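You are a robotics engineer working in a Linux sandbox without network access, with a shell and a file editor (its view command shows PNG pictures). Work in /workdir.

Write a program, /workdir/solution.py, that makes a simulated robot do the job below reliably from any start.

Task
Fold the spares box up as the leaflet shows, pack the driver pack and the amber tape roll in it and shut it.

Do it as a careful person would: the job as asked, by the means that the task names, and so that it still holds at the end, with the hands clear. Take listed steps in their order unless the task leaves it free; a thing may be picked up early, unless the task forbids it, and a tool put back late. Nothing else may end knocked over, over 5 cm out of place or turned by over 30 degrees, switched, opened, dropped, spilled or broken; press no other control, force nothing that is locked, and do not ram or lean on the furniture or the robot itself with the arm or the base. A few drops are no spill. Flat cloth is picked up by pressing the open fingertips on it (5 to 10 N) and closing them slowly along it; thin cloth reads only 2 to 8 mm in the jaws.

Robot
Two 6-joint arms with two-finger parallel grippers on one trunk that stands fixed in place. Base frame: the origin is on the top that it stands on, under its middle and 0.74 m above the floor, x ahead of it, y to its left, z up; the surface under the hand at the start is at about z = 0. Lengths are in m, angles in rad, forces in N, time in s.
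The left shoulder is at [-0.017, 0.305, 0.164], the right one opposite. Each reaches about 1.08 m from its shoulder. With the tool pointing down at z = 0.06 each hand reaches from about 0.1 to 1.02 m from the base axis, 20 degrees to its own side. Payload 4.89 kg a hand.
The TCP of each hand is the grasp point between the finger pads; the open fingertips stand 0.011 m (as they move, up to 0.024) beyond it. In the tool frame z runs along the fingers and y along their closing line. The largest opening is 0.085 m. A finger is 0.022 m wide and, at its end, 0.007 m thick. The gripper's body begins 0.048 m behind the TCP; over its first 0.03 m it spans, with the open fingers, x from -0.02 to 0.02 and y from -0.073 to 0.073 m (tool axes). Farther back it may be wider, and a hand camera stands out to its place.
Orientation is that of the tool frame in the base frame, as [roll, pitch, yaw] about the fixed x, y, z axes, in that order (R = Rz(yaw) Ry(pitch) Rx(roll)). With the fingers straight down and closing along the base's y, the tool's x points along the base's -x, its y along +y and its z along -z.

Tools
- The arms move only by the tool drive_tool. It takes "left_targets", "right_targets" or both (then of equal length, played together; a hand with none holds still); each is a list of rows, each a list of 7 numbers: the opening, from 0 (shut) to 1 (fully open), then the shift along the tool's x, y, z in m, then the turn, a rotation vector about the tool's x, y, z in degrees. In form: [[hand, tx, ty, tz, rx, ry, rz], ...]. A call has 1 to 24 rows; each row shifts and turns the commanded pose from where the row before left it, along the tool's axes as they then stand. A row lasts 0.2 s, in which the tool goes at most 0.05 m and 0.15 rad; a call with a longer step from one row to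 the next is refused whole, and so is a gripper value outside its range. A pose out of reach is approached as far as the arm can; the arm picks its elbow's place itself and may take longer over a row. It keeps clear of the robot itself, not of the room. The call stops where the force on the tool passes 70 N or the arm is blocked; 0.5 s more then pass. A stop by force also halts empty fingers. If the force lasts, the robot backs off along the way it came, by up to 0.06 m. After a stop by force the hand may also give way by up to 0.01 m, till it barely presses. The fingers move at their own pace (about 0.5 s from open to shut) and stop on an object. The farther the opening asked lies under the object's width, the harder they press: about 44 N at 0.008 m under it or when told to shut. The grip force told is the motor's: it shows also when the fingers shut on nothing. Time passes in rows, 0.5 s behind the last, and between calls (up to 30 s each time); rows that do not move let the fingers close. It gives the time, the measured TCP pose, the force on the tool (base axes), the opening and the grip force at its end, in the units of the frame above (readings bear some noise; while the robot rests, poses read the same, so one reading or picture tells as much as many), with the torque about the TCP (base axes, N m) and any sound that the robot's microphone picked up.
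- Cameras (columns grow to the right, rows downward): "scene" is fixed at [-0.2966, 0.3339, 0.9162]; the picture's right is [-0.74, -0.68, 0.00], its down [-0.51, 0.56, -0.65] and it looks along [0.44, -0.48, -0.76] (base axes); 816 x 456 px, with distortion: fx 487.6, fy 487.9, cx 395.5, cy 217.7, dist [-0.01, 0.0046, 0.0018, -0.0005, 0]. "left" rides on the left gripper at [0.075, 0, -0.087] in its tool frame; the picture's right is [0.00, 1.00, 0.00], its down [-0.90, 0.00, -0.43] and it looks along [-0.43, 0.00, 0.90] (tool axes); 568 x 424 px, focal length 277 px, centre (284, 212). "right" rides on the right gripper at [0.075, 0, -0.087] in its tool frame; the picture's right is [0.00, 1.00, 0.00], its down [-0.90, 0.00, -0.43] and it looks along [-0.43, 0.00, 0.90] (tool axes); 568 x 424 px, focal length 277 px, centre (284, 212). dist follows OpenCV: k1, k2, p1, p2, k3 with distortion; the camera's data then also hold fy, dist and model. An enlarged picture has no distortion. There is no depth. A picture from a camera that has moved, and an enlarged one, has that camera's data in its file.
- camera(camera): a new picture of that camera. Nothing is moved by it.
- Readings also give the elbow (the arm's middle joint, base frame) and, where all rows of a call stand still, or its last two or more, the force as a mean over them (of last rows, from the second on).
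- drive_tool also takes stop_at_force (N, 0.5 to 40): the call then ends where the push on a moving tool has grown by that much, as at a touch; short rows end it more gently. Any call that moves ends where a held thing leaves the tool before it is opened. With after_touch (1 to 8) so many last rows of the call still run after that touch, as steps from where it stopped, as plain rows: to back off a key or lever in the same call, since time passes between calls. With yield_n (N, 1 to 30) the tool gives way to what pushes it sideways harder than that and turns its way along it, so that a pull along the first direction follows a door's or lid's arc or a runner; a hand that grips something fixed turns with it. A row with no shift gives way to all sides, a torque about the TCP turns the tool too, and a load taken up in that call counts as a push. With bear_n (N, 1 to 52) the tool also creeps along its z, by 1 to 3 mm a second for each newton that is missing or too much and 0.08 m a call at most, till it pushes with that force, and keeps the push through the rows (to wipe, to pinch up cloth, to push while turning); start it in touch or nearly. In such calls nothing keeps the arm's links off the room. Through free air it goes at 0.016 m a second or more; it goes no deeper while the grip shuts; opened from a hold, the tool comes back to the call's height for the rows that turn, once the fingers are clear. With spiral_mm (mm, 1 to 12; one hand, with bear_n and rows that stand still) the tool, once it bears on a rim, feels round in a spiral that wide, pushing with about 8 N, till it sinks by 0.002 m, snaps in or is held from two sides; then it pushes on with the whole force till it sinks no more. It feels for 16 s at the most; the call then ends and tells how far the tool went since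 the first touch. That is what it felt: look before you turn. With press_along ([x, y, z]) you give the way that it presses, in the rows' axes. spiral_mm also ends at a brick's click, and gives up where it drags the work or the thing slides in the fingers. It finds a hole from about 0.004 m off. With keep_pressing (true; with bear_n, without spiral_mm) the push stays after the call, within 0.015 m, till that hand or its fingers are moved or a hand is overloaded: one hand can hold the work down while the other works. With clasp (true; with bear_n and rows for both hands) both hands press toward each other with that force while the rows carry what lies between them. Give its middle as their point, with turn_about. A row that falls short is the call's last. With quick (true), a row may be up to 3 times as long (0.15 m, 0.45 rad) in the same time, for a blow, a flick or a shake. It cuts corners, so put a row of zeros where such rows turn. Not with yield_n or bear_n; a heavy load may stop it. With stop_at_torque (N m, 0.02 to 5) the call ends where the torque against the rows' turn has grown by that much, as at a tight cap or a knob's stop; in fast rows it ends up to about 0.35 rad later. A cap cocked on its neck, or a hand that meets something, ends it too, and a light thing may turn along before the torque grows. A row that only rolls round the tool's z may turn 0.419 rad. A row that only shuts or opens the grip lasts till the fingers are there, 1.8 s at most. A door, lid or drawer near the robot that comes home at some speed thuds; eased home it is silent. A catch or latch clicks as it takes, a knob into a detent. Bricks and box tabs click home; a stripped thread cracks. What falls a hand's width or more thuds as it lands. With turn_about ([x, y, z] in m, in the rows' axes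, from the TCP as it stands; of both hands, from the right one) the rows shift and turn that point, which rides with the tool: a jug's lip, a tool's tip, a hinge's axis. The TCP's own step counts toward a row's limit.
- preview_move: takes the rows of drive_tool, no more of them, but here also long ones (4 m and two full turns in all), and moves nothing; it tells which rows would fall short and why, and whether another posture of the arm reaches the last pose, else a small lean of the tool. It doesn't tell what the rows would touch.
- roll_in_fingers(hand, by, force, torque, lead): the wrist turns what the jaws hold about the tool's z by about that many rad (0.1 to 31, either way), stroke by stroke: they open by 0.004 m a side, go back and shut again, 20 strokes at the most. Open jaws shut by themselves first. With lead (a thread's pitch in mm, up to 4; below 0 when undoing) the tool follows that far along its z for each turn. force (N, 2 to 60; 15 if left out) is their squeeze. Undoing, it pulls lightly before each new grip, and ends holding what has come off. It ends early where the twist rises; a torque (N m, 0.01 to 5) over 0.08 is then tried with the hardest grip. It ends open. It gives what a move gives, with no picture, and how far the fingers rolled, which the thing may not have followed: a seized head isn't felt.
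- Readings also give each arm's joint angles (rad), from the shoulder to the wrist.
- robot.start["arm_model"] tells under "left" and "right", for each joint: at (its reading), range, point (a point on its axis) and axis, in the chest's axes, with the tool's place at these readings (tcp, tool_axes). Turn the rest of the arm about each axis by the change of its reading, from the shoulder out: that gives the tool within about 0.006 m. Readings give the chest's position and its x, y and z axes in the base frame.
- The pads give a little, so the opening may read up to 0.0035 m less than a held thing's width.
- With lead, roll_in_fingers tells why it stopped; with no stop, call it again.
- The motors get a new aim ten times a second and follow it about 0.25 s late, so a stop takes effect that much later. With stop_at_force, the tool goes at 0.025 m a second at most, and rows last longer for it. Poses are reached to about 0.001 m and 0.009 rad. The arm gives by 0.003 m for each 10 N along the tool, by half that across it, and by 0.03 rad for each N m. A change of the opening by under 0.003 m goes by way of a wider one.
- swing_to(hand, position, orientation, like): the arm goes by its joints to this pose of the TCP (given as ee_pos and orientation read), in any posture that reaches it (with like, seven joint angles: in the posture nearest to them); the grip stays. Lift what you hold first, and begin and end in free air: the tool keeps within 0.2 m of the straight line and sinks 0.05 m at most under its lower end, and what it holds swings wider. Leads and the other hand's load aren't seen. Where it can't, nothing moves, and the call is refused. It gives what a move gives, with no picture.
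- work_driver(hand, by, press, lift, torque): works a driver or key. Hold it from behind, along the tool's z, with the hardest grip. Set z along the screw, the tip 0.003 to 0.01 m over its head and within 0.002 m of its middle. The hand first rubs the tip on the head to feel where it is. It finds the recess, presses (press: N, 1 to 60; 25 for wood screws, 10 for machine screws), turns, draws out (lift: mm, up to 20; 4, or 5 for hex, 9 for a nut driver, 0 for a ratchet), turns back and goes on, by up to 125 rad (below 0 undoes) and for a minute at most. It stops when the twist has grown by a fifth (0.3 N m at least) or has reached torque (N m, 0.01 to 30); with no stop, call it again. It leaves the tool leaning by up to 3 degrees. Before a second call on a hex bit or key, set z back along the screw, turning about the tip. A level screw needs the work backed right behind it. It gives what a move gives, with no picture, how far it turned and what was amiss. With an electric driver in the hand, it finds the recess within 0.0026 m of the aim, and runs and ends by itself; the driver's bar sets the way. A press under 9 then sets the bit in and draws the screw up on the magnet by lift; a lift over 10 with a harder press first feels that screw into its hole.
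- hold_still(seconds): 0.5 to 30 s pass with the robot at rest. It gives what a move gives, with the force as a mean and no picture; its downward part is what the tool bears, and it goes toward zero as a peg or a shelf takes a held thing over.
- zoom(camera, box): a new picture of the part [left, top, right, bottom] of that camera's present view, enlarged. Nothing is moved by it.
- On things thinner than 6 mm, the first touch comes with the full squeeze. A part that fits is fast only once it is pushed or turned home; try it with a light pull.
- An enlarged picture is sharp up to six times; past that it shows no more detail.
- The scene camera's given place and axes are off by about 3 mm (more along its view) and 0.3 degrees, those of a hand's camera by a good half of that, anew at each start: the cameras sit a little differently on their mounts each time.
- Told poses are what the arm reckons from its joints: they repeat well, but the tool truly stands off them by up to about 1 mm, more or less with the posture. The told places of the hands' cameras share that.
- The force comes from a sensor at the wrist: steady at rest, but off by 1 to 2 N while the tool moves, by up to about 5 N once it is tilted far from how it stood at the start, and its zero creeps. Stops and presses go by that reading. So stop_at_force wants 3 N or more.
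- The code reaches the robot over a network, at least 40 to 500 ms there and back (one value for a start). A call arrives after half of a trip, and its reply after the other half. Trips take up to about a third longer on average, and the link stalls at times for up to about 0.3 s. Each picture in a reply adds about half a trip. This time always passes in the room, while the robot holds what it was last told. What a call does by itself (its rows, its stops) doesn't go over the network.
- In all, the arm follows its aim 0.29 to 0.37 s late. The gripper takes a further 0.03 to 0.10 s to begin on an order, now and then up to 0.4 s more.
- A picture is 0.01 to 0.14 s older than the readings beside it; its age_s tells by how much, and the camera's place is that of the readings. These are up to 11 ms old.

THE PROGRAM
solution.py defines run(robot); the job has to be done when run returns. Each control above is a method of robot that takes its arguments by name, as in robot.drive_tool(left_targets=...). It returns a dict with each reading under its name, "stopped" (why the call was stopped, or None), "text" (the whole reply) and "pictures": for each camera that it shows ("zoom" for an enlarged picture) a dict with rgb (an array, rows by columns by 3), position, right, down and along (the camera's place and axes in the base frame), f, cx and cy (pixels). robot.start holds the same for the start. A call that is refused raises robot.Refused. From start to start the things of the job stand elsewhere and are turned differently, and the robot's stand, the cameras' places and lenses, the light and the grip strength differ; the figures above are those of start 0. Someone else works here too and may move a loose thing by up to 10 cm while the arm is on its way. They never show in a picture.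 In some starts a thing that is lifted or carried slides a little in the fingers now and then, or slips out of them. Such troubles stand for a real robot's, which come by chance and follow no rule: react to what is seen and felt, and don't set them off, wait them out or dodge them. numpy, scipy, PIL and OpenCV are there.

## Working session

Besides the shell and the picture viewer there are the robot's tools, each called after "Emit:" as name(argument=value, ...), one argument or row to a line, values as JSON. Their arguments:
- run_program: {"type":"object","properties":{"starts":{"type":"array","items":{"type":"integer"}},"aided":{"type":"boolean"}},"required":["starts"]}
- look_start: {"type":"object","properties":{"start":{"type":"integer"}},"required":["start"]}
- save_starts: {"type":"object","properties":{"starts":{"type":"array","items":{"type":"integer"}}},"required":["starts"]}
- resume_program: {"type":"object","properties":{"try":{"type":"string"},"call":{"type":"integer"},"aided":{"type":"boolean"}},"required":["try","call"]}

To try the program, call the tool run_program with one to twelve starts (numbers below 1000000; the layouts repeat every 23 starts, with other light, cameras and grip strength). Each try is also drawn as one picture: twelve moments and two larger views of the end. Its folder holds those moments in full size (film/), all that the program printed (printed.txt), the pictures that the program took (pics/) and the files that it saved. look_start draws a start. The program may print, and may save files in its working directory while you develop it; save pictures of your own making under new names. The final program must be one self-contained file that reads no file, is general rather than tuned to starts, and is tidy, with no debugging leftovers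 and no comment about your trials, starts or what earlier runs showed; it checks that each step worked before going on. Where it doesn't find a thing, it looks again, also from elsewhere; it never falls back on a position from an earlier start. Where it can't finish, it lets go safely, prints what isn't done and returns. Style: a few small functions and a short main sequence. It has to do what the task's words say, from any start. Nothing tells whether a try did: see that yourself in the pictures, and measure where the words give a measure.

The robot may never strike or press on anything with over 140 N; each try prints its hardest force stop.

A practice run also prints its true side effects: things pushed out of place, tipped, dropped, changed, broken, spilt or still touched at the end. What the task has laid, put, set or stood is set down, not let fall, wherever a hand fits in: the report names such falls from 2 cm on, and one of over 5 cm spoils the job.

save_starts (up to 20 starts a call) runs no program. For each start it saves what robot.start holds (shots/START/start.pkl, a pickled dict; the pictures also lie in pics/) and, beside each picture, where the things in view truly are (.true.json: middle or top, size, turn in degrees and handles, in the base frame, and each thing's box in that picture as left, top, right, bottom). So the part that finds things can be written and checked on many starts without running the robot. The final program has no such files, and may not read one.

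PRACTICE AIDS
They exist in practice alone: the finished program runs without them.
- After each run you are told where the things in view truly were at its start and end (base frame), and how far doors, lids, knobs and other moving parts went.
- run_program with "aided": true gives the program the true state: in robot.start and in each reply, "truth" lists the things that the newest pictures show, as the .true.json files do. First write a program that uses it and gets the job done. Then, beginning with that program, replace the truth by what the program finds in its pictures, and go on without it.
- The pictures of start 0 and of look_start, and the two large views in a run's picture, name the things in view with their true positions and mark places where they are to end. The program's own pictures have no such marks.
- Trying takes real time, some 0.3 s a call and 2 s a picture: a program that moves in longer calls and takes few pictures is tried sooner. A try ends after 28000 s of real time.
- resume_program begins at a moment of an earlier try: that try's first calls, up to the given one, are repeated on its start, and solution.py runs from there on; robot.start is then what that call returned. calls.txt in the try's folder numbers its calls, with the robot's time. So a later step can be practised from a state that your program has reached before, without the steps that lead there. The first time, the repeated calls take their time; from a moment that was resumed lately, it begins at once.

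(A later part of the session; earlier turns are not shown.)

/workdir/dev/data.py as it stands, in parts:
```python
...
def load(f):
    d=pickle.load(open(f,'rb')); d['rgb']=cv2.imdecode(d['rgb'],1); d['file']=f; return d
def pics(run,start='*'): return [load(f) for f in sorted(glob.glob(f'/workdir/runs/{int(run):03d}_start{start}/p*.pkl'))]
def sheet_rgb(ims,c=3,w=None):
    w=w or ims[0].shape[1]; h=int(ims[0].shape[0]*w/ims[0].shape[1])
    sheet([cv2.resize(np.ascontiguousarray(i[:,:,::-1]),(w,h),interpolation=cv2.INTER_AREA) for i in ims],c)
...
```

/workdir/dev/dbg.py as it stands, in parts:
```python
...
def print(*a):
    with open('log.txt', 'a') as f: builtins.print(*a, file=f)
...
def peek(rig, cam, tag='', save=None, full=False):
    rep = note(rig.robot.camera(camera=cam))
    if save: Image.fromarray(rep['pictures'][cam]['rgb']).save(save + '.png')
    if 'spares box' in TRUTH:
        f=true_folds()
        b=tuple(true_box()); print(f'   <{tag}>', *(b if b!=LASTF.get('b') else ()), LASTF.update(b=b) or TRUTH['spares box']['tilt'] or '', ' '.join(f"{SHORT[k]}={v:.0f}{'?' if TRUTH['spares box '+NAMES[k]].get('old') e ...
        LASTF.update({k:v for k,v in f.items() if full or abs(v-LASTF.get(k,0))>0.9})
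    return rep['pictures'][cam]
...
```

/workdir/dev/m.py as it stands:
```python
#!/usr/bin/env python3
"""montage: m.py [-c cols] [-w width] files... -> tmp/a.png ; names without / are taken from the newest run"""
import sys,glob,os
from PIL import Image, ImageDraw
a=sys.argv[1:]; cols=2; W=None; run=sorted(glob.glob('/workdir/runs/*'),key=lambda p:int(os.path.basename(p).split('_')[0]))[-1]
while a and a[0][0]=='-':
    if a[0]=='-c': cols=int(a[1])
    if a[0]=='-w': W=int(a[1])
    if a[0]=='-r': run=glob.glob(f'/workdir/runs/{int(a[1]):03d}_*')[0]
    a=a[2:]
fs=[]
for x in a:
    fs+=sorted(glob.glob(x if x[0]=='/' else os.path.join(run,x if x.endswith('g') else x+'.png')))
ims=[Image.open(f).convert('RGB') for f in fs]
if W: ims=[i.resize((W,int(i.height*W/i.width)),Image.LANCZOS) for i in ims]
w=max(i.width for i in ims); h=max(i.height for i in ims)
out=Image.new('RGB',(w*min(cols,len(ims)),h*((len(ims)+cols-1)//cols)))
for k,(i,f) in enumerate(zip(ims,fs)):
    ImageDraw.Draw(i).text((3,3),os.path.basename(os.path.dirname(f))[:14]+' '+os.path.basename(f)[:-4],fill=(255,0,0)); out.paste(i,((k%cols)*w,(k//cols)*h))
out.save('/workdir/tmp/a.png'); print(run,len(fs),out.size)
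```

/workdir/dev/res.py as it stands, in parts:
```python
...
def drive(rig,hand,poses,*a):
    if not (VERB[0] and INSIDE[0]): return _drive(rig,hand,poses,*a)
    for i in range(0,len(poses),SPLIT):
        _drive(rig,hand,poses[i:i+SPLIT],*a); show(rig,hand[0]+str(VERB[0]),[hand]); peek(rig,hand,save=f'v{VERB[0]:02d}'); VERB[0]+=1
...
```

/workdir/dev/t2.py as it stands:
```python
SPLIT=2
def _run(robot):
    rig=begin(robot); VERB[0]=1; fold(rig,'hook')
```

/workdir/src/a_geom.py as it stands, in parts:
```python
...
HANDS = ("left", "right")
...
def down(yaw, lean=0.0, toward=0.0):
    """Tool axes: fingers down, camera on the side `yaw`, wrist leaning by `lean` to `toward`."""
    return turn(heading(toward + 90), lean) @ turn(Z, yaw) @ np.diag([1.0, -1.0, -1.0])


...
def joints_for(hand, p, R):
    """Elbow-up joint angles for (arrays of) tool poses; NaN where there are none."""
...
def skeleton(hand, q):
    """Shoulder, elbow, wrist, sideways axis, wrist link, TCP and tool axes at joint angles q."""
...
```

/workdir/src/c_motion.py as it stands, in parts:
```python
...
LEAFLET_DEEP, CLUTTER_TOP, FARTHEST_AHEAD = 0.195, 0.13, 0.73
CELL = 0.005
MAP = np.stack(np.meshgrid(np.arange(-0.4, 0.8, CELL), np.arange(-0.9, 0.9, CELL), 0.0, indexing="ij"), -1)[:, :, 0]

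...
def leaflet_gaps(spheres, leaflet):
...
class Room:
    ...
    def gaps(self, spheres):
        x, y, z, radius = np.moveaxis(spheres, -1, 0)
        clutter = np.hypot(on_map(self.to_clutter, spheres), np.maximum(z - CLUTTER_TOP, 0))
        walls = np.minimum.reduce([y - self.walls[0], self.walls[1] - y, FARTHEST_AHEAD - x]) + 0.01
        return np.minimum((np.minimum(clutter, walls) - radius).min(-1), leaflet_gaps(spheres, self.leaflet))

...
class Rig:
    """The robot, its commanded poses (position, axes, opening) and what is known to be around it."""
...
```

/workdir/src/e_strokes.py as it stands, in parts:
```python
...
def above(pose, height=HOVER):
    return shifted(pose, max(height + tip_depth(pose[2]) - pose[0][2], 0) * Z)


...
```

```bash
cd /workdir/dev; tail -42 ../runs/082_start2/log.txt | cut -c1-170 | head -30; echo; tail -16 ../runs/082_start0/log.txt | cut -c1-220; cat data.py | head -40
```

```text
   <goal> [  0.317   0.133 185.196]
   <t=1011 p85 0.315,0.136,185 n=2 a=0.98> e=1.1,-5.4,-0.0 FR=89/98 IN=88/89
# wing+
  FAILED in confirm : the box has moved
Looking again, as the box has moved.
   <t=1035 p89 0.316,0.135,185 n=2 a=0.98> e=0.8,-4.2,0.2 
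# wing+
   <t=1085 p93 0.336,0.137,202 n=2 a=0.94> e=0.7,-6.1,-0.0 BK=44/49 LID=17/7
# slide
  FAILED in confirm : the box has moved
Looking again, as the box has moved.
   <t=1106 p97 0.335,0.137,203 n=2 a=0.97> e=1.5,-6.1,0.8 FR=89/98 BK=44/54 LID=17/2
# slide
   <goal> [  0.334   0.127 181.482]
   <t=1134 p101 0.336,0.126,181 n=2 a=0.99> e=-0.2,0.5,0.5 BK=42/54 LID=17/2 FL=68/87
# shut
   <t=1220 p107 0.339,0.229,177 n=4 a=0.90> e=1.3,25.1,-0.6 FR=89/49 BK=46/65 LID=25/13 W+=79/94 FL=55/127
# tuck
  FAILED in fold : the hands have no room
Looking again, as the hands have no room.
   <t=1245 p111 0.339,0.228,178 n=4 a=0.91> e=1.3,26.1,0.0 FR=89/56 BK=46/65 LID=25/13 W+=79/88 FL=55/130
# tuck
  FAILED in fold : the hands have no room
Looking again, as the hands have no room.
   <t=1274 p117 0.339,0.231,178 n=6 a=0.91> e=1.6,22.8,0.0 BE-=88/56 BE+=90/64 FR=89/65 RIM=89/34 IN=90/76 BK=46/64 LID=25/14 W+=79/90 FL=55/134
# slide
   <goal> [  0.32    0.256 167.259]
   <t=1339 p121 0.317,0.255,167 n=2 a=0.93> e=2.7,23.0,-0.1 BE-=88/56 BE+=90/64 FR=89/66 RIM=89/34 IN=90/76 BK=46/65 LID=25/13 W-=94/104 FL=55/134
# back ear-
  FAILED in fold : the hands have no room

# slide
   <goal> [  0.326   0.242 108.121]
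   <t=1171 p107 0.327,0.241,109 n=2 a=0.99> e=0.0,-1.6,0.5 
# shut
    ! t=1180 right stopped in row 20 (right hand): the arm was blocked (forearm on someth [ 0.4362 -0.029   0.5056]
  FAILED in fold : the right arm was held up (stopped in row 20 (right hand): t
Looking again, as the right arm was held up (stopped in row 20 (right hand): the arm was blocked (forearm on something outside); the commanded pose is now the measured one).
   <t=1190 p109 0.327,0.241,109 n=2 a=1.00> e=0.2,-1.1,0.5 
# shut
    ! t=1232 right stopped in row 4 (right hand): the force on the tool passed its limit  [0.4188 0.271  0.0741]
   <t=1270 p113 0.325,0.242,109 n=2 a=1.00> e=2.3,5.6,0.5 BK=88/94 LID=92/89 FL=88/61
# shut
   <t=1340 p117 0.325,0.242,109 n=2 a=1.00> e=1.8,5.7,0.5 FL=88/61
# shut
   <t=1409 p121 0.325,0.240,109 n=2 a=1.00> e=0.1,5.2,0.5 
end t 1409.2 cpu 74
from lay import *
np.set_printoptions(precision=3,suppress=True,linewidth=200)
def load(f):
    d=pickle.load(open(f,'rb')); d['rgb']=cv2.imdecode(d['rgb'],1); d['file']=f; return d
def pics(run,start='*'): return [load(f) for f in sorted(glob.glob(f'/workdir/runs/{int(run):03d}_start{start}/p*.pkl'))]
def sheet_rgb(ims,c=3,w=None):
    w=w or ims[0].shape[1]; h=int(ims[0].shape[0]*w/ims[0].shape[1])
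    sheet([cv2.resize(np.ascontiguousarray(i[:,:,::-1]),(w,h),interpolation=cv2.INTER_AREA) for i in ims],c)
if __name__=='__main__':
    P=pics(sys.argv[1],sys.argv[2]); idx=[int(a) for a in sys.argv[3:]] or range(len(P))
    sheet_rgb([cv2.putText(P[i]['rgb'].copy(),f"{i} {P[i]['tag']}",(5,15),0,0.5,(255,0,0)) for i in idx],3 if len(idx)!=4 else 2,520)
class Bag: pass
def views_of(P,offsets=None,leaflet=None):
    offsets=offsets or {h:np.zeros(3) for h in HANDS}; V=[]
    for p in P:
        h=p['cam']
        if h=='scene': continue
        r=p['reading']; sp=lambda h:arm_spheres(h,np.delete(r[h+'_joint angles'],2),r[h+'_opening'])
        v=View(p,offsets[h],np.r_[FEET,sp(h)[:23],sp(other(h))],r[h+'_opening']); v.hide_leaflet(leaflet); v.p=p; V.append(v)
    return V
NAMES = {'side-':'left side','side+':'right side','front ear-':'left front ear','front ear+':'right front ear','back ear-':'left back ear','back ear+':'right back ear','front':'front wall','rim':'wall top','inner':'inner wall','back':'back wall','lid':'lid','wing-':'left lid wing','wing+':'right lid wing','flap':'lid flap'}
def truth(p):
    T=p['truth']; g=lambda n: None if n not in T else np.array([*T[n]['centre'][:2],T[n]['yaw']],float); L=g('box leaflet')
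    return dict(box=g('spares box'),pack=g(PACK),roll=g(ROLL),leaflet=None if L is None else np.array([*place(L,[0,-0.0965,0])[:2],L[2]]),folds={k:T['spares box '+n]['now'] for k,n in NAMES.items() if 'spares box '+n in T})
def err(a,b,m=360):
    if a is None or b is None: return f'{a}/{b}'
    return '%.1f,%.1f,%.1f'%(*(1000*(a-b)[:2]),(a[2]-b[2]+m/2)%m-m/2)
def overlay(v,solids,name=None):
    im=v.p['rgb'].copy() if name is None else cv2.cvtColor(np.uint8(127+120*v.layers[name]),cv2.COLOR_GRAY2RGB)
    for c in solids: cv2.polylines(im,[cv2.convexHull(np.int32(16*v.project(c)))],True,(255,0,0),1,cv2.LINE_AA,4)
    return im
```

```bash
cd /workdir/dev; grep -n -A8 "# wing+" ../runs/082_start2/log.txt | head -9 | cut -c1-160;  grep -A3 "# shut" ../runs/082_start2/log.txt | head -3| cut -c1-160; python3 - <<'E'
from data import *
P=pics(82,2); Q=pics(82,0)
ims=[P[82]['rgb'],P[83]['rgb'],P[85]['rgb'],P[105]['rgb'],Q[112]['rgb'],Q[113]['rgb']]
sheet_rgb(ims,3,500)
E
```

```text
33:# wing+
34-   <t=746 p61 0.334,0.033,177 n=2 a=1.00> e=1.3,-0.6,-0.1 W+=83/84
35-# flap
36-   <t=791 p65 0.334,0.036,177 n=2 a=1.00> e=2.3,-0.5,-0.1 FL=69/69
37-# loosen
38-   <t=825 p69 0.333,0.036,177 n=2 a=1.00> e=3.3,-0.5,-0.1 LID=-3/0
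39-# carry driver pack
40-   <pack p70> [ 0.118  0.244 82.8  ] 1.1,-0.9,-0.2
41-   <pack p71> [ 0.296  0.027 -3.6  ] -3.8,-3.2,-0.6
# shut
   <t=979 p81 0.352,0.147,184 n=2 a=0.97> e=1.5,-3.3,-0.3 RIM=92/90 BK=40/44 LID=17/11
# slide
```

View /workdir/tmp/a.png

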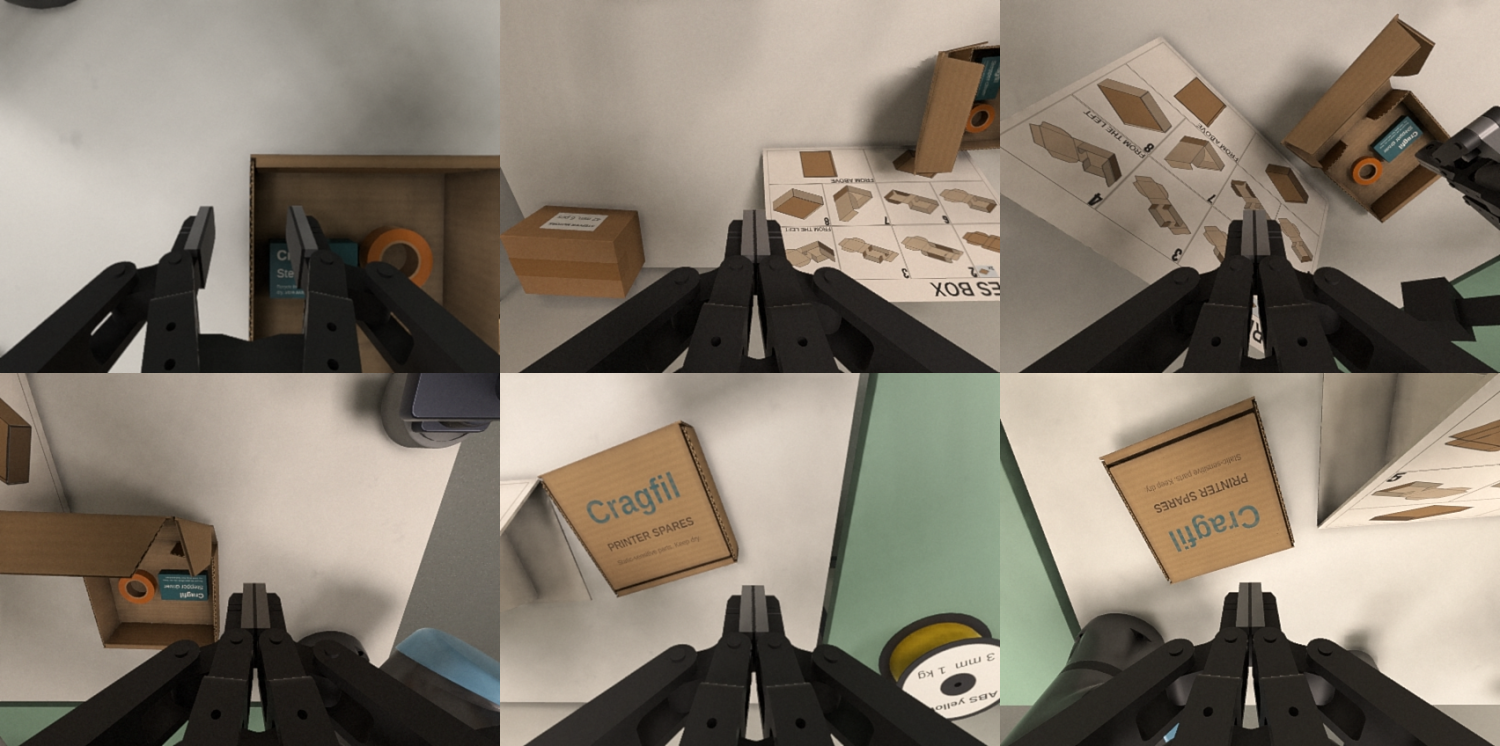

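View /workdir/runs/082_start0/film.png

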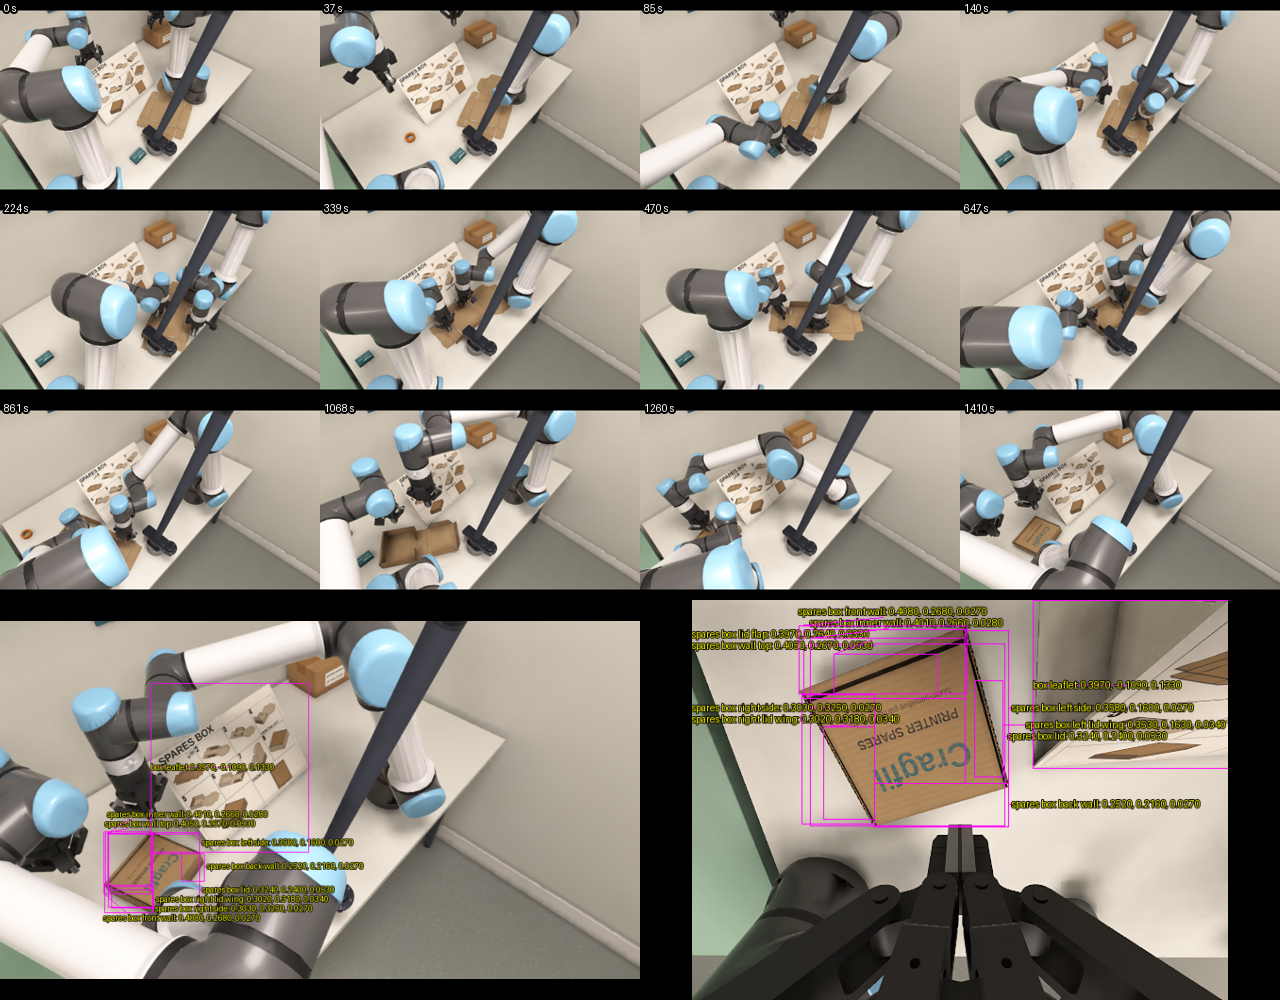

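```bash
cd /workdir/dev; ls ../runs/082_start0 | grep -v pkl; grep -n -B3 -A2 " 1180\.\| 1179\." ../runs/082_start0/calls.txt | cut -c1-200; python3 - <<'E'
from data import *
Q=pics(82,0)
for i in (107,109):
    r=Q[i]['reading']; print(i,[ (h,r[h+'_ee_pos'],r[h+'_joint angles'],r[h+'_elbow']) for h in HANDS])
for yaw in (0,90,180,270):
    q=joints_for('right',np.array([0.4362,-0.029,0.5056]),down(yaw)); print(q, [np.round(a,3) for a in skeleton('right',q)[1:3]])
print(Q[111]['reading']['right_ee_pos'],Q[111]['reading']['right_joint angles'],Q[111]['reading']['left_ee_pos'],Q[111]['reading']['left_joint angles'])
E
```

```text
calls.txt
film
film.png
log.txt
pics
printed.txt
solution.py
524-524 1170.7 s camera
525-525 1170.8 s camera
526-526 1175.0 s drive_tool
527:527 1179.8 s drive_tool
528-528 1183.5 s drive_tool
529-529 1188.9 s drive_tool
107 [('left', [0.3795, 0.2297, 0.2493], [0.171, -0.328, 0.0, 2.091, 1.761, 1.574, -1.398], [-0.0759, 0.4359, 0.5661]), ('right', [0.1393, 0.1897, 0.2501], [1.22, 0.278, 0.0, 1.501, 1.778, 1.567, -0.349], [0.093, -0.308, 0.573])]
109 [('left', [0.3796, 0.2304, 0.2496], [0.168, -0.33, 0.0, 2.091, 1.759, 1.571, -1.403], [-0.077, 0.436, 0.566]), ('right', [0.1395, 0.1883, 0.2493], [1.222, 0.279, 0.0, 1.499, 1.772, 1.571, -0.351], [0.0928, -0.308, 0.573])]
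[ 0.555  0.165  0.973  1.138  1.571 -2.586] [array([ 0.119, -0.383,  0.583]), array([ 0.422, -0.196,  0.748])]
[0.555 0.165 0.973 1.138 1.571 2.126] [array([ 0.119, -0.383,  0.583]), array([ 0.422, -0.196,  0.748])]
[0.555 0.165 0.973 1.138 1.571 0.555] [array([ 0.119, -0.383,  0.583]), array([ 0.422, -0.196,  0.748])]
[ 0.555  0.165  0.973  1.138  1.571 -1.016] [array([ 0.119, -0.383,  0.583]), array([ 0.422, -0.196,  0.748])]
[0.4454, 0.2799, 0.1567] [0.845, 1.091, 0.0, 0.34, 1.089, 1.393, -2.653] [0.0169, 0.1377, 0.1539] [1.232, -0.536, 0.0, 2.454, 1.92, 1.569, 1.553]
```

```bash
cd /workdir/dev; cat > t3.py <<'E'
def run(robot):
    rig=Rig(robot)
    rig.drive('left',[(np.array([0.35,0.3,0.45]),down(180),0.0)])
    rig.drive('right',[(np.array([0.45,-0.45,0.35]),down(180),0.0)])
    for k,(lean,tw) in enumerate([(80,135),(100,135),(100,110)]):
        try: rig.drive('left',[(np.array([0.4,0.2,0.55]),down(tw+180,lean,tw),0.0)])
        except Failed as e: print(e)
        peek(rig,'left',save=f'v{k:02d}')
E
./b t3
```

```text
(no output)
```

Emit:
run_program(
  starts=[0],
  aided=true,
)

```text
start 0: the program ran to its end; ended at 12 s after 8 calls; force stops 0; side effects: none; picture: runs/083_start0/film.png
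truly, at the start (base frame, m): spares box middle [0.103, -0.196, 0.002], turned -158.0 degrees; driver pack middle [0.032, 0.099, 0.009], turned 91.0 degrees; box leaflet middle [0.397, -0.109, 0.133], turned -86.0 degrees; motor carton middle [0.63, -0.74, 0.06], turned -94.0 degrees; spares box left side middle [0.206, -0.153, 0.002], turned to 0.0 degrees (shut 90.0, open 0.0); spares box left front ear middle [0.165, -0.054, 0.002], turned to -0.0 degrees (shut 90.0, open 0.0); spares box left lid wing middle [0.278, -0.354, 0.002], turned to 0.0 degrees (shut 90.0, open 0.0); spares box left back ear middle [0.247, -0.252, 0.002], turned to 0.0 degrees (shut 90.0, open 0.0)
truly, at the end (base frame, m): spares box middle [0.103, -0.196, 0.002], turned -158.0 degrees; amber tape roll middle [0.291, 0.201, 0.008], turned 78.0 degrees; spares box left lid wing middle [0.278, -0.354, 0.002], turned to 0.0 degrees (shut 90.0, open 0.0); spares box lid flap middle [0.22, -0.479, 0.002], turned to 0.0 degrees (shut 90.0, open 0.0); box leaflet middle [0.397, -0.109, 0.133], turned -86.0 degrees; spares box lid middle [0.183, -0.389, 0.002], turned to 0.0 degrees (shut 90.0, open 0.0); motor carton middle [0.63, -0.74, 0.06], turned -94.0 degrees; spares box left back ear middle [0.247, -0.252, 0.002], turned to 0.0 degrees (shut 90.0, open 0.0)
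truly, parts that move: spares box left side turns from 90 (shut) to 0 (open) degrees: 0 at the start, 0 to 0 on the way, 0 at the end; spares box left front ear turns from 90 (shut) to 0 (open) degrees: -0 at the start, -0 to -0 on the way, -0 at the end; spares box left lid wing turns from 90 (shut) to 0 (open) degrees: 0 at the start, 0 to 0 on the way, 0 at the end; spares box left back ear turns from 90 (shut) to 0 (open) degrees: 0 at the start, 0 to 0 on the way, 0 at the end; spares box lid turns from 90 (shut) to 0 (open) degrees: 0 at the start, 0 to 0 on the way, 0 at the end; spares box lid flap turns from 90 (shut) to 0 (open) degrees: 0 at the start, 0 to 0 on the way, 0 at the end
```

```bash
cd /workdir/dev; ./l; ./m.py -c 3 -w 480 'v0*'
```

```text
#### /workdir/runs/083_start0
   <> 0.103 -0.196 -158.0  
the left arm was held up (out of reach) <>  
the left arm was held up (out of reach) <>  
/workdir/runs/083_start0 3 (1440, 358)
```

View /workdir/tmp/a.png

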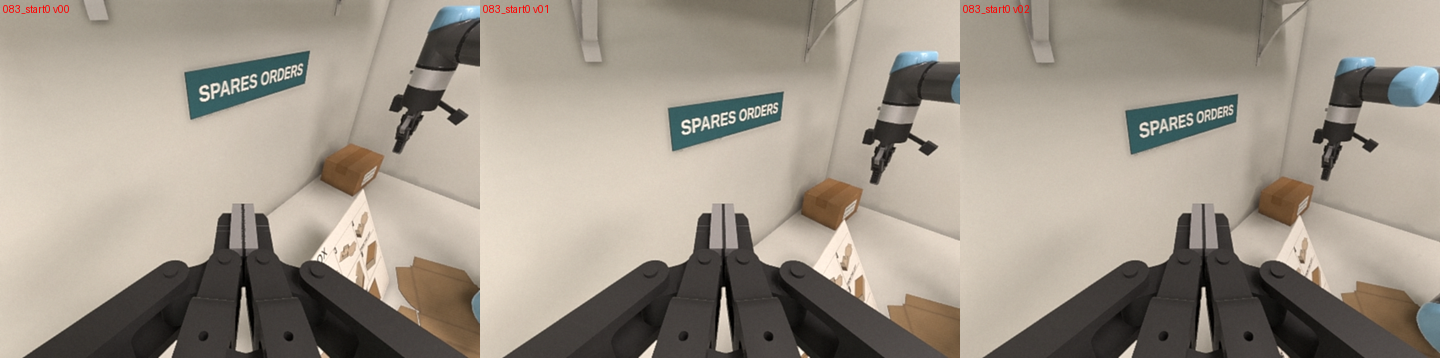

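```bash
cd /workdir/dev; cat > t3.py <<'E'
def run(robot):
    rig=Rig(robot)
    rig.drive('left',[above(rig.aim['left'],0.3),(np.array([0.3,0.2,0.4]),down(180),0.0)])
    rig.drive('right',[above(rig.aim['right'],0.3),(np.array([0.4,-0.42,0.33]),down(180),0.0)])
    for k,(lean,tw) in enumerate([(80,110),(100,110),(100,60)]):
        try: rig.drive('left',[(np.array([0.3,0.0,0.4]),down(90,lean/2,tw),0.0)][:k==0]+[(np.array([0.3,0.0,0.4]),down(tw,lean,tw),0.0)])
        except Failed as e: print(e)
        peek(rig,'left',save=f'v{k:02d}')
E
./b t3
```

```text
(no output)
```

Emit:
run_program(
  starts=[0,1],
  aided=true,
)

```text
start 0: the program ran to its end; ended at 12 s after 8 calls; force stops 0; side effects: none; picture: runs/084_start0/film.png
truly, at the start (base frame, m): spares box middle [0.103, -0.196, 0.002], turned -158.0 degrees; driver pack middle [0.032, 0.099, 0.009], turned 91.0 degrees; box leaflet middle [0.397, -0.109, 0.133], turned -86.0 degrees; motor carton middle [0.63, -0.74, 0.06], turned -94.0 degrees; spares box left side middle [0.206, -0.153, 0.002], turned to 0.0 degrees (shut 90.0, open 0.0); spares box left front ear middle [0.165, -0.054, 0.002], turned to -0.0 degrees (shut 90.0, open 0.0); spares box left lid wing middle [0.278, -0.354, 0.002], turned to 0.0 degrees (shut 90.0, open 0.0); spares box left back ear middle [0.247, -0.252, 0.002], turned to 0.0 degrees (shut 90.0, open 0.0)
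truly, at the end (base frame, m): spares box middle [0.103, -0.196, 0.002], turned -158.0 degrees; driver pack middle [0.032, 0.099, 0.009], turned 91.0 degrees; box leaflet middle [0.397, -0.109, 0.133], turned -86.0 degrees; spares box left lid wing middle [0.278, -0.354, 0.002], turned to 0.0 degrees (shut 90.0, open 0.0); spares box lid flap middle [0.22, -0.479, 0.002], turned to 0.0 degrees (shut 90.0, open 0.0); spares box lid middle [0.183, -0.389, 0.002], turned to 0.0 degrees (shut 90.0, open 0.0); spares box left back ear middle [0.247, -0.252, 0.002], turned to 0.0 degrees (shut 90.0, open 0.0); spares box left front ear middle [0.165, -0.054, 0.002], turned to -0.0 degrees (shut 90.0, open 0.0); spares box back wall middle [0.144, -0.295, 0.002], turned to -0.0 degrees (shut 90.0, open 0.0); spares box left side middle [0.206, -0.153, 0.002], turned to 0.0 degrees (shut 90.0, open 0.0)
truly, parts that move: spares box left side turns from 90 (shut) to 0 (open) degrees: 0 at the start, 0 to 0 on the way, 0 at the end; spares box left front ear turns from 90 (shut) to 0 (open) degrees: -0 at the start, -0 to -0 on the way, -0 at the end; spares box left lid wing turns from 90 (shut) to 0 (open) degrees: 0 at the start, 0 to 0 on the way, 0 at the end; spares box left back ear turns from 90 (shut) to 0 (open) degrees: 0 at the start, 0 to 0 on the way, 0 at the end; spares box lid turns from 90 (shut) to 0 (open) degrees: 0 at the start, 0 to 0 on the way, 0 at the end; spares box back wall turns from 90 (shut) to 0 (open) degrees: -0 at the start, -0 to -0 on the way, -0 at the end; spares box lid flap turns from 90 (shut) to 0 (open) degrees: 0 at the start, 0 to 0 on the way, 0 at the end

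start 1: the program ran to its end; ended at 15 s after 8 calls; force stops 0; side effects: none; picture: runs/084_start1/film.png
truly, at the start (base frame, m): spares box middle [0.02, -0.24, 0.002], turned -18.0 degrees; driver pack middle [0.207, -0.422, 0.009], turned -19.0 degrees; spares box inside top [0.02, -0.238, 0.003], turned -18.0 degrees; amber tape roll middle [0.115, -0.649, 0.008], turned 26.0 degrees; spares box right lid wing middle [0.181, -0.068, 0.002], turned to 0.0 degrees (shut 90.0, open 0.0); spares box right back ear middle [0.159, -0.172, 0.002], turned to 0.0 degrees (shut 90.0, open 0.0); spares box lid flap middle [0.113, 0.052, 0.002], turned to 0.0 degrees (shut 90.0, open 0.0)
truly, at the end (base frame, m): spares box middle [0.02, -0.24, 0.002], turned -18.0 degrees; driver pack middle [0.207, -0.422, 0.009], turned -19.0 degrees; spares box right lid wing middle [0.181, -0.068, 0.002], turned to 0.0 degrees (shut 90.0, open 0.0); spares box lid flap middle [0.113, 0.052, 0.002], turned to 0.0 degrees (shut 90.0, open 0.0)
truly, parts that move: spares box right lid wing turns from 90 (shut) to 0 (open) degrees: 0 at the start, 0 to 0 on the way, 0 at the end; spares box right back ear turns from 90 (shut) to 0 (open) degrees: 0 at the start, 0 to 0 on the way, 0 at the end; spares box lid flap turns from 90 (shut) to 0 (open) degrees: 0 at the start, 0 to 0 on the way, 0 at the end
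```

```bash
cd /workdir/dev; ./l 2; ./m.py -c 3 '/workdir/runs/084_start*/v0*.png'
```

```text
#### /workdir/runs/084_start0
   <> 0.103 -0.196 -158.0   <>  
the left arm was held up (out of reach) <>  
#### /workdir/runs/084_start1
the left arm was held up (stopped in row 6 (left hand): the arm was blocked (forearm on something outside); the commanded pose is now the measured one) <> 0.02 -0.24 -18.0  
the left arm was held up (stopped in row 2 (left hand): the arm was blocked (forearm on something outside); the commanded pose is now the measured one) <>  
the left arm was held up (out of reach) <>  
/workdir/runs/084_start0 6 (1704, 848)
```

View /workdir/tmp/a.png

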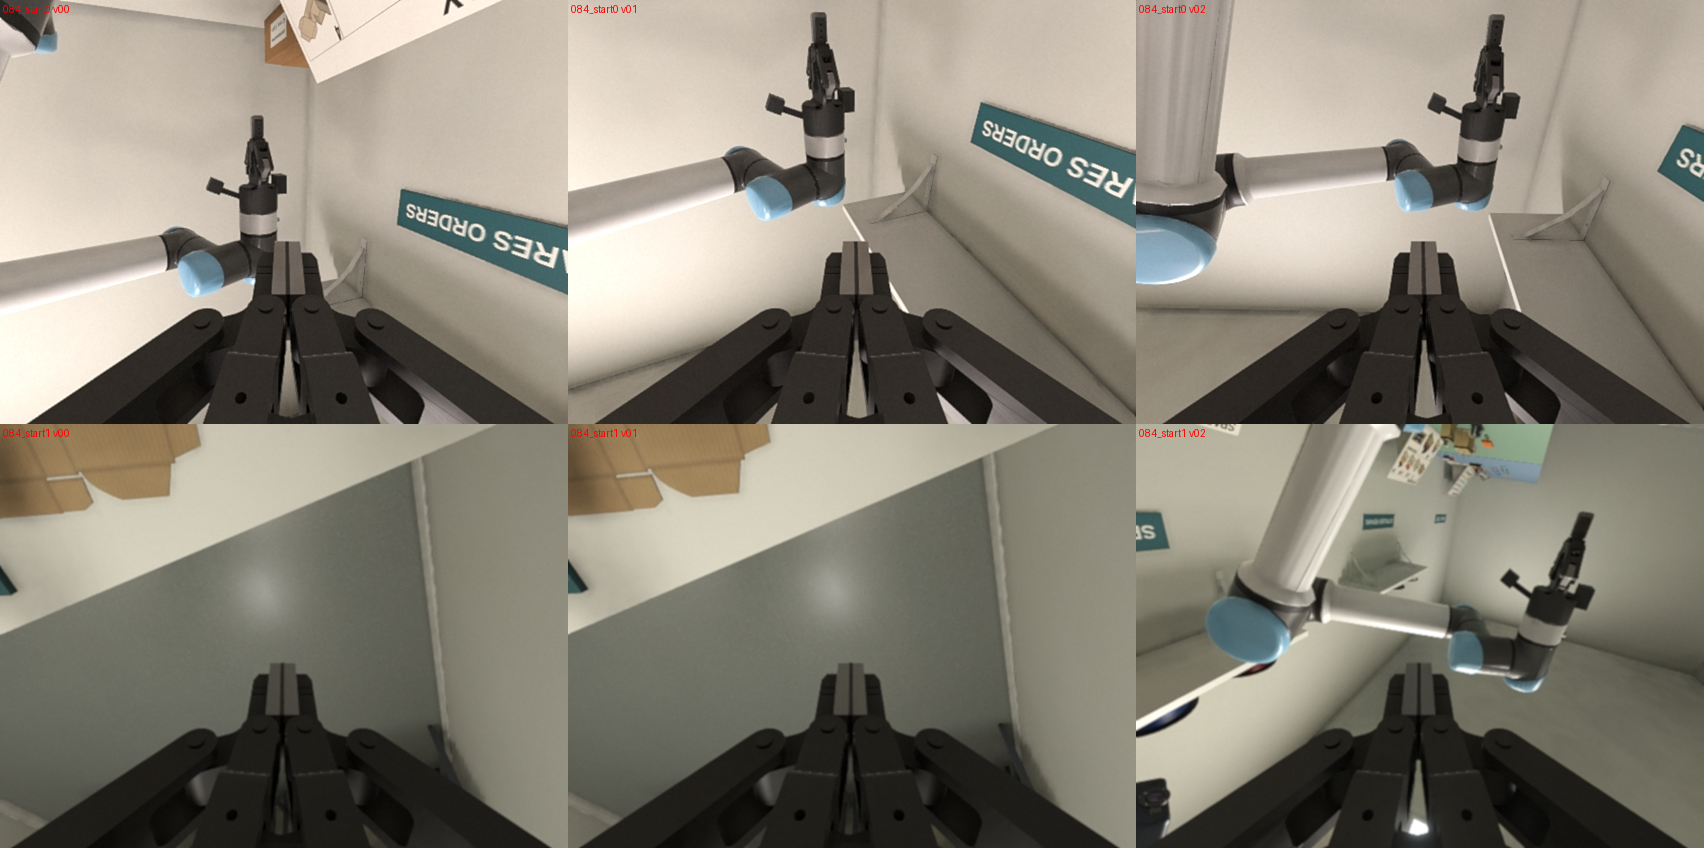

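```bash
cd /workdir/dev; ls ../runs/084_start0/pics ../runs/083_start0/pics | grep json | tr '\n' ' '; python3 - <<'E'
import json,glob,numpy as np
def cam(f):
    c=json.load(open(f)); return c
def ray(c,u,v): return np.array(c['position']), np.array(c['along'])+np.array(c['right'])*(u-c['cx'])/c['f']+np.array(c['down'])*(v-c['cy'])/c['f']
def hit(c,u,v,ax,val):
    p,d=ray(c,u,v); return (p+d*(val-p[ax])/d[ax]).round(3)
F=sorted(glob.glob('../runs/084_start0/pics/*left.json')); c=cam(F[-2]); print(F[-2])
a=hit(c,366,155,0,0.73); b=hit(c,357,208,0,0.73); print(a,b,hit(c,275,206,2,b[2]),hit(c,300,222,2,b[2]),hit(c,335,305,2,b[2]))
c=cam(F[-1]); a=hit(c,1607-1136,178,0,0.73); b=hit(c,1585-1136,239,0,0.73); print(a,b,hit(c,1490-1136,214,2,b[2]),hit(c,1512-1136,238,2,b[2]))
F=sorted(glob.glob('../runs/083_start0/pics/*left.json')); c=cam(F[-2]); print(hit(c,133,72,0,0.73), hit(c,(806-480)*1.183,72,0,0.73))
E
for r in 068 074 082; do grep -h "^leaflet" ../runs/${r}_*/log.txt | sed 's/.*walls/walls/; s/off.*//' | tr '\n' ';'; done
```

```text
000_left.json 000_right.json 000_scene.json 005_left.json 007_left.json 009_left.json 000_left.json 000_right.json 000_scene.json 005_left.json 007_left.json 009_left.json ../runs/084_start0/pics/007_left.json
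[ 0.73  -0.515  0.62 ] [ 0.73  -0.51   0.792] [ 0.497 -0.607  0.792] [ 0.538 -0.505  0.792] [ 0.496 -0.224  0.792]
[ 0.73  -0.51   0.614] [ 0.73  -0.493  0.785] [ 0.501 -0.6    0.785] [ 0.538 -0.492  0.785]
[0.73  0.127 0.629] [ 0.73  -0.509  0.631]
walls [-1.  1.] x -0.055 0.78 clutter 2295 ;walls [-1.  1.] x -0.07 0.73 clutter 2280 ;walls [-1.  1.] x -0.11 0.73 clutter 2299 ;walls [-1.     0.505] x -0.07 0.3 clutter 1 ;walls [-1.  1.] x -0.105 0.73 clutter 2334 ;walls [-0.555  1.   ] x -0.07 0.775 clutter 1931 ;walls [-1.  1.] x -0.055 0.78 clutter 2260 ;walls [-1.  1.] x -0.07 0.395 clutter 437 ;walls [-1.  1.] x -0.11 0.73 clutter 2303 ;walls [-1.  1.] x -0.055 0.78 clutter 2264 ;walls [-0.71  1.  ] x -0.105 0.73 clutter 2092 ;walls [-1.  1.] x -0.055 0.78 clutter 2285 ;walls [-1.  1.] x -0.055 0.78 clutter 2296 ;walls [-1.  1.] x -0.105 0.73 clutter 2496 ;walls [-1.  1.] x -0.11 0.73 clutter 2518 ;walls [-1.  1.] x -0.055 0.78 clutter 1914 ;
```

```bash
cd /workdir; python3 - <<'E'
p='src/c_motion.py'; s=open(p).read()
s=s.replace("CELL = 0.005\n","SHELF_LOW, BRACKET_LOW = 0.78, 0.61     # of the shelf on the wall\nCELL = 0.005\n")
s=s.replace('''        return np.minimum((np.minimum(clutter, walls) - radius).min(-1), leaflet_gaps(spheres, self.leaflet))''','''        shelf = np.minimum(SHELF_LOW - z, (FARTHEST_AHEAD - x + BRACKET_LOW - z) / np.sqrt(2) + 0.01)
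        return np.minimum((np.minimum.reduce([clutter, walls, shelf]) - radius).min(-1), leaflet_gaps(spheres, self.leaflet))''')
open(p,'w').write(s)
E
cd dev; for r in 068 074 082; do for d in ../runs/${r}_*; do grep -A3 -E "^# wing" $d/log.txt | grep -oE "W[-+]=[0-9/]+" | tr '\n' ' '; echo -n "| "; done; done; ./at 82 2 shut; sed -i "s/fold(rig,'hook')/fold(rig,'shut')/" t2.py; ./b spy state res t2
```

```text
W-=94/95 | W-=95/98 W+=0/94 | W-=95/96 W+=93/96 | W+=97/99 W-=0/92 | W-=96/98 W+=94/94 | | | W-=92/92 W+=95/95 | W-=95/97 W+=94/96 | W-=94/98 W+=94/96 | W-=96/97 W+=0/94 | W-=95/96 W+=83/84 | W-=95/97 W+=94/95 | W-=95/98 W+=0/94 | W-=97/99 W+=0/94 | W-=95/95 W+=92/92 W+=89/92 | 390 908.8 s camera shut [  0.333   0.036 176.949] {'side-': 88, 'side+': 95, 'front ear-': 90, 'front ear+': 90, 'back ear-': 80, 'back ear+': 90, 'front': 92, 'rim': 90, 'inner': 89, 'wing-': 95, 'wing+': 84, 'flap': 67, 'back': 6}
```

Emit:
resume_program(
  try="082_start2",
  call=390,
  aided=true,
)

```text
start 2: the program ran to its end; ended at 992 s after 52 calls; force stops 0; side effects: spares box lid is still touched; picture: runs/085_start2/film.png
truly, at the start (base frame, m): spares box middle [0.153, -0.072, 0.002], turned 175.0 degrees; driver pack middle [0.117, 0.243, 0.009], turned 83.0 degrees; spares box inside top [0.153, -0.074, 0.003], turned 175.0 degrees; amber tape roll middle [0.315, 0.096, 0.008], turned -173.0 degrees; box leaflet middle [0.545, -0.066, 0.133], turned -89.0 degrees; spares box left back ear middle [0.254, -0.189, 0.002], turned to 0.0 degrees (shut 90.0, open 0.0); spares box left side middle [0.264, -0.083, 0.002], turned to 0.0 degrees (shut 90.0, open 0.0)
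truly, at the end (base frame, m): spares box middle [0.345, 0.153, 0.002], turned 177.0 degrees; driver pack middle [0.308, 0.146, 0.012], turned -3.0 degrees; spares box inside top [0.344, 0.151, 0.003], turned 177.0 degrees; amber tape roll middle [0.381, 0.149, 0.011], turned 4.0 degrees; spares box lid middle [0.337, 0.025, 0.117], turned to 25.0 degrees (shut 90.0, open 0.0); spares box lid flap middle [0.337, 0.026, 0.203], turned to 69.2 degrees (shut 90.0, open 0.0); spares box right lid wing middle [0.253, 0.048, 0.124], turned to 80.3 degrees (shut 90.0, open 0.0); spares box left lid wing middle [0.419, 0.039, 0.124], turned to 94.4 degrees (shut 90.0, open 0.0); spares box back wall middle [0.339, 0.056, 0.022], turned to 52.8 degrees (shut 90.0, open 0.0); spares box right back ear middle [0.282, 0.078, 0.027], turned to 90.3 degrees (shut 90.0, open 0.0); spares box left back ear middle [0.398, 0.071, 0.027], turned to 87.7 degrees (shut 90.0, open 0.0); spares box right side middle [0.258, 0.158, 0.027], turned to 89.3 degrees (shut 90.0, open 0.0); spares box left side middle [0.431, 0.148, 0.027], turned to 89.6 degrees (shut 90.0, open 0.0); spares box wall top middle [0.349, 0.231, 0.052], turned to 91.3 degrees (shut 90.0, open 0.0); box leaflet middle [0.545, -0.066, 0.133], turned -89.0 degrees
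truly, parts that move: spares box left back ear turns from 90 (shut) to 0 (open) degrees: 0 at the start, -23.5 to 148 on the way, 87.7 at the end; spares box left side turns from 90 (shut) to 0 (open) degrees: 0 at the start, 0 to 144.6 on the way, 89.6 at the end; spares box left front ear turns from 90 (shut) to 0 (open) degrees: -0 at the start, -23.6 to 139.1 on the way, 89.6 at the end; spares box front wall turns from 90 (shut) to 0 (open) degrees: -0 at the start, -1.2 to 90.5 on the way, 89.4 at the end; spares box wall top turns from 90 (shut) to 0 (open) degrees: -0 at the start, -0 to 97.2 on the way, 91.3 at the end; spares box inner wall turns from 90 (shut) to 0 (open) degrees: -0 at the start, -0 to 100.4 on the way, 87.9 at the end; spares box right front ear turns from 90 (shut) to 0 (open) degrees: -0 at the start, -7.7 to 140.8 on the way, 89.6 at the end; spares box back wall turns from 90 (shut) to 0 (open) degrees: -0 at the start, -0.3 to 91.1 on the way, 52.8 at the end
```

```bash
cd /workdir/dev; ./l
```

```text
#### /workdir/runs/085_start2
# shut
l1 e=0,0,1 F=0,-1,0 o=0 g=25 <> 0.336 0.035 177.0  S-=90 S+=90 FE-=90 FE+=90 BE-=88? BE+=90 FR=90 RIM=93 IN=86 LID=-3 W-=94 W+=83 FL=68
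l2 e=0,0,8 F=6,-2,21 o=0 g=21 <>  
r3 e=0,-1,-1 F=-2,2,1 o=0 g=25 <>  
r4 e=0,2,0 F=-1,15,2 o=0 g=21 <> 0.337 0.037 176.0  FR=90 LID=-2 FL=108
r5 e=0,3,0 F=-2,20,6 o=0 g=21 <> 0.337 0.038 176.0  LID=6 FL=95
r6 e=0,-1,0 F=-1,2,0 o=0 g=21 <>  BK=26 LID=19 FL=70
r7 e=0,-1,0 F=0,1,-1 o=0 g=21 <>  BK=49 LID=26 FL=69
r8 e=-1,-1,0 F=1,1,0 o=0 g=21 <>  BK=66 LID=38
r9 e=-1,-1,0 F=0,1,0 o=0 g=21 <>  BE-=89 BK=78 LID=36
r10 e=-1,0,0 F=-1,2,-1 o=0 g=20 <>  BE-=90 BK=90
r11 e=-2,7,12 F=2,35,30 o=0 g=21 <> 0.338 0.04 177.0  FE-=91 BE-=104 BE+=105 LID=40 W+=81
l12 e=0,1,0 F=0,-1,0 o=0 g=25 <> 0.343 0.124 177.0  FE-=90 FR=89 RIM=91 IN=88 BK=62 LID=21 W+=80
l13 e=0,0,0 F=0,0,0 o=0 g=25 <> 0.343 0.125 177.0  BE-=88 BE+=91
r14 e=-1,0,2 F=0,3,4 o=0 g=21 <> 0.343 0.133 177.0  BK=57 LID=25 FL=73
l15 e=0,0,0 F=0,-1,0 o=0 g=25 <>  
l16 e=0,0,0 F=0,0,1 o=0 g=25 <>  
r17 e=-2,0,3 F=0,3,5 o=0 g=21 <> 0.344 0.15 177.0  BK=37 LID=44 FL=75
l18 e=0,0,1 F=0,-1,0 o=0 g=25 <> 0.345 0.151 177.0  
l19 e=0,0,1 F=0,0,0 o=0 g=25 <>  LID=45
l20 e=0,0,0 F=0,-1,1 o=0 g=25 <> 0.345 0.152 177.0  BK=36
r21 e=-1,-1,0 F=0,0,-1 o=0 g=21 <> 0.345 0.153 177.0  BK=53 LID=25 FL=69
l22 e=0,0,0 F=0,0,-1 o=0 g=26 <>  
l23 e=0,0,0 F=0,-1,0 o=0 g=25 <>  
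end t 991.2 cpu 6
```

```bash
cd /workdir/dev; grep -E -A16 "^# tuck" ../runs/082_start5/log.txt | cut -c1-140;  grep -E -A22 "^# loosen" ../runs/082_start5/log.txt | cut -c1-140; grep -E -A16 "^# loosen" ../runs/082_start4/log.txt | cut -c1-140; grep -B3 -A3 -m1 "^# tuck" ../runs/082_start10/log.txt
```

```text
# tuck
# carry driver pack
   <pack p64> [ 0.36   0.421 48.2  ] 0.7,-0.7,1.2
   <pack p65> [ 0.36   0.424 48.6  ] -1.5,-1.3,0.6
# carry driver pack
   <pack p66> [ 0.359  0.423 47.8  ] -0.1,-1.4,-0.2
   <pack p67> [ 0.36  0.42 49.4 ] 1.6,2.8,1.4
# carry driver pack
   <pack p68> [ 0.36   0.427 48.6  ] -3.6,-1.9,0.6
   <pack p69> [ 0.358  0.427 49.2  ] -2.2,-2.0,1.2
    ! t=791 left  heard: click, click 
   <t=809 p73 0.210,0.161,143 n=2 a=0.99> e=-0.9,1.9,0.1 S-=90/89 S+=90/92 FE-=90/90 FE+=90/90 FR=90/89 RIM=95/90 IN=84/89
# slide
   <goal> [  0.271   0.247 137.141]
   <t=839 p77 0.270,0.247,138 n=2 a=0.99> e=0.2,0.9,0.5 
# wing-
   <t=895 p81 0.272,0.244,137 n=2 a=0.99> e=-0.1,0.8,-0.3 W-=95/98
# loosen
   <t=1058 p97 0.166,0.109,195 n=2 a=1.00> e=-1.4,1.5,-0.1 LID=-3/0 W+=90/88 FL=68/68
# carry driver pack
   <pack p98> [ 0.357  0.426 50.   ] -0.8,-2.1,2.0
   <pack p99> [ 0.334  0.384 41.2  ] 1.5,-1.3,0.2
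   <t=1098 p101 0.165,0.109,195 n=2 a=1.00> e=-1.0,1.5,-0.1 BK=9/6
# carry driver pack
   <pack p102> [ 0.336  0.386 41.4  ] -1.3,-1.5,0.4
   <pack p103> [ 0.138  0.094 15.6  ] -2.7,-2.4,0.6
   <t=1143 p105 0.165,0.109,195 n=2 a=1.00> e=-1.0,1.5,-0.1 
# carry amber tape roll
   <roll p106> [ 0.521  0.419 28.   ] 1.0,0.3,-47.0
   <roll p113> [ 0.521  0.45  15.6  ] 1.4,-1.7,-61.4
   <t=1209 p115 0.165,0.111,195 n=2 a=1.00> e=-1.5,-0.4,-0.1 
# carry amber tape roll
   <roll p116> [ 0.522  0.45  12.2  ] 1.2,-0.7,-64.8
   <roll p119> [ 0.206  0.121 24.8  ] -0.0,-1.0,-66.2
   <t=1263 p121 0.166,0.109,195 n=2 a=1.00> e=-1.8,1.5,-0.5 
# slide
   <goal> [  0.06   -0.137 118.578]
   <t=1312 p125 0.060,-0.137,118 n=2 a=0.99> e=-2.1,-0.3,-0.8 RIM=91/90 IN=88/89 FL=68/77
# shut
   <t=1378 p129 0.066,-0.135,119 n=2 a=0.98> e=-1.4,-1.2,-0.4 BK=88/88 LID=92/92 FL=88/88
# loosen
   <t=745 p65 0.353,0.200,160 n=2 a=1.00> e=-0.7,0.1,-0.0 LID=-3/0 W-=90/92 FL=68/64
# carry driver pack
   <pack p66> [ 0.524  0.458 71.   ] -0.9,-3.5,1.0
   <pack p67> [  0.325   0.198 -19.2  ] 3.2,-3.1,-0.2
   <t=787 p69 0.353,0.200,160 n=2 a=1.00> e=-1.0,-0.5,-0.0 BK=8/6
# carry amber tape roll
   <roll p70> [ 0.003  0.178 29.6  ] -1.4,0.1,-20.4
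   <roll p71> [-0.015  0.16  11.6  ] 0.0,0.0,-51.4
   <t=829 p73 0.353,0.200,160 n=2 a=1.00> e=-1.0,-0.5,-0.0 
# carry amber tape roll
   <roll p74> [-0.014  0.16   9.2  ] 0.5,-0.9,-53.8
   <roll p75> [0.393 0.186 7.6  ] -0.7,0.7,-35.4
   <t=879 p77 0.353,0.201,160 n=2 a=1.00> e=-0.5,-2.0,-0.0 
# shut
   <t=945 p81 0.355,0.202,160 n=2 a=1.00> e=-1.2,1.6,0.2 BK=88/89 LID=92/87 FL=88/88
end t 944.7 cpu 42
   <t=606 p48 0.336,0.196,148 n=2 a=0.99> e=0.2,0.9,-0.2 BE+=88/88
# hook
   <t=680 p52 0.336,0.197,148 n=2 a=1.00> e=-0.1,0.1,-0.0 FR=29/26 RIM=45/52
# tuck
   <t=748 p56 0.337,0.198,148 n=2 a=1.00> e=0.0,0.2,0.2 FR=51/51 RIM=57/66 IN=49/41
# tuck
    ! t=792 left  heard: click, click 
```

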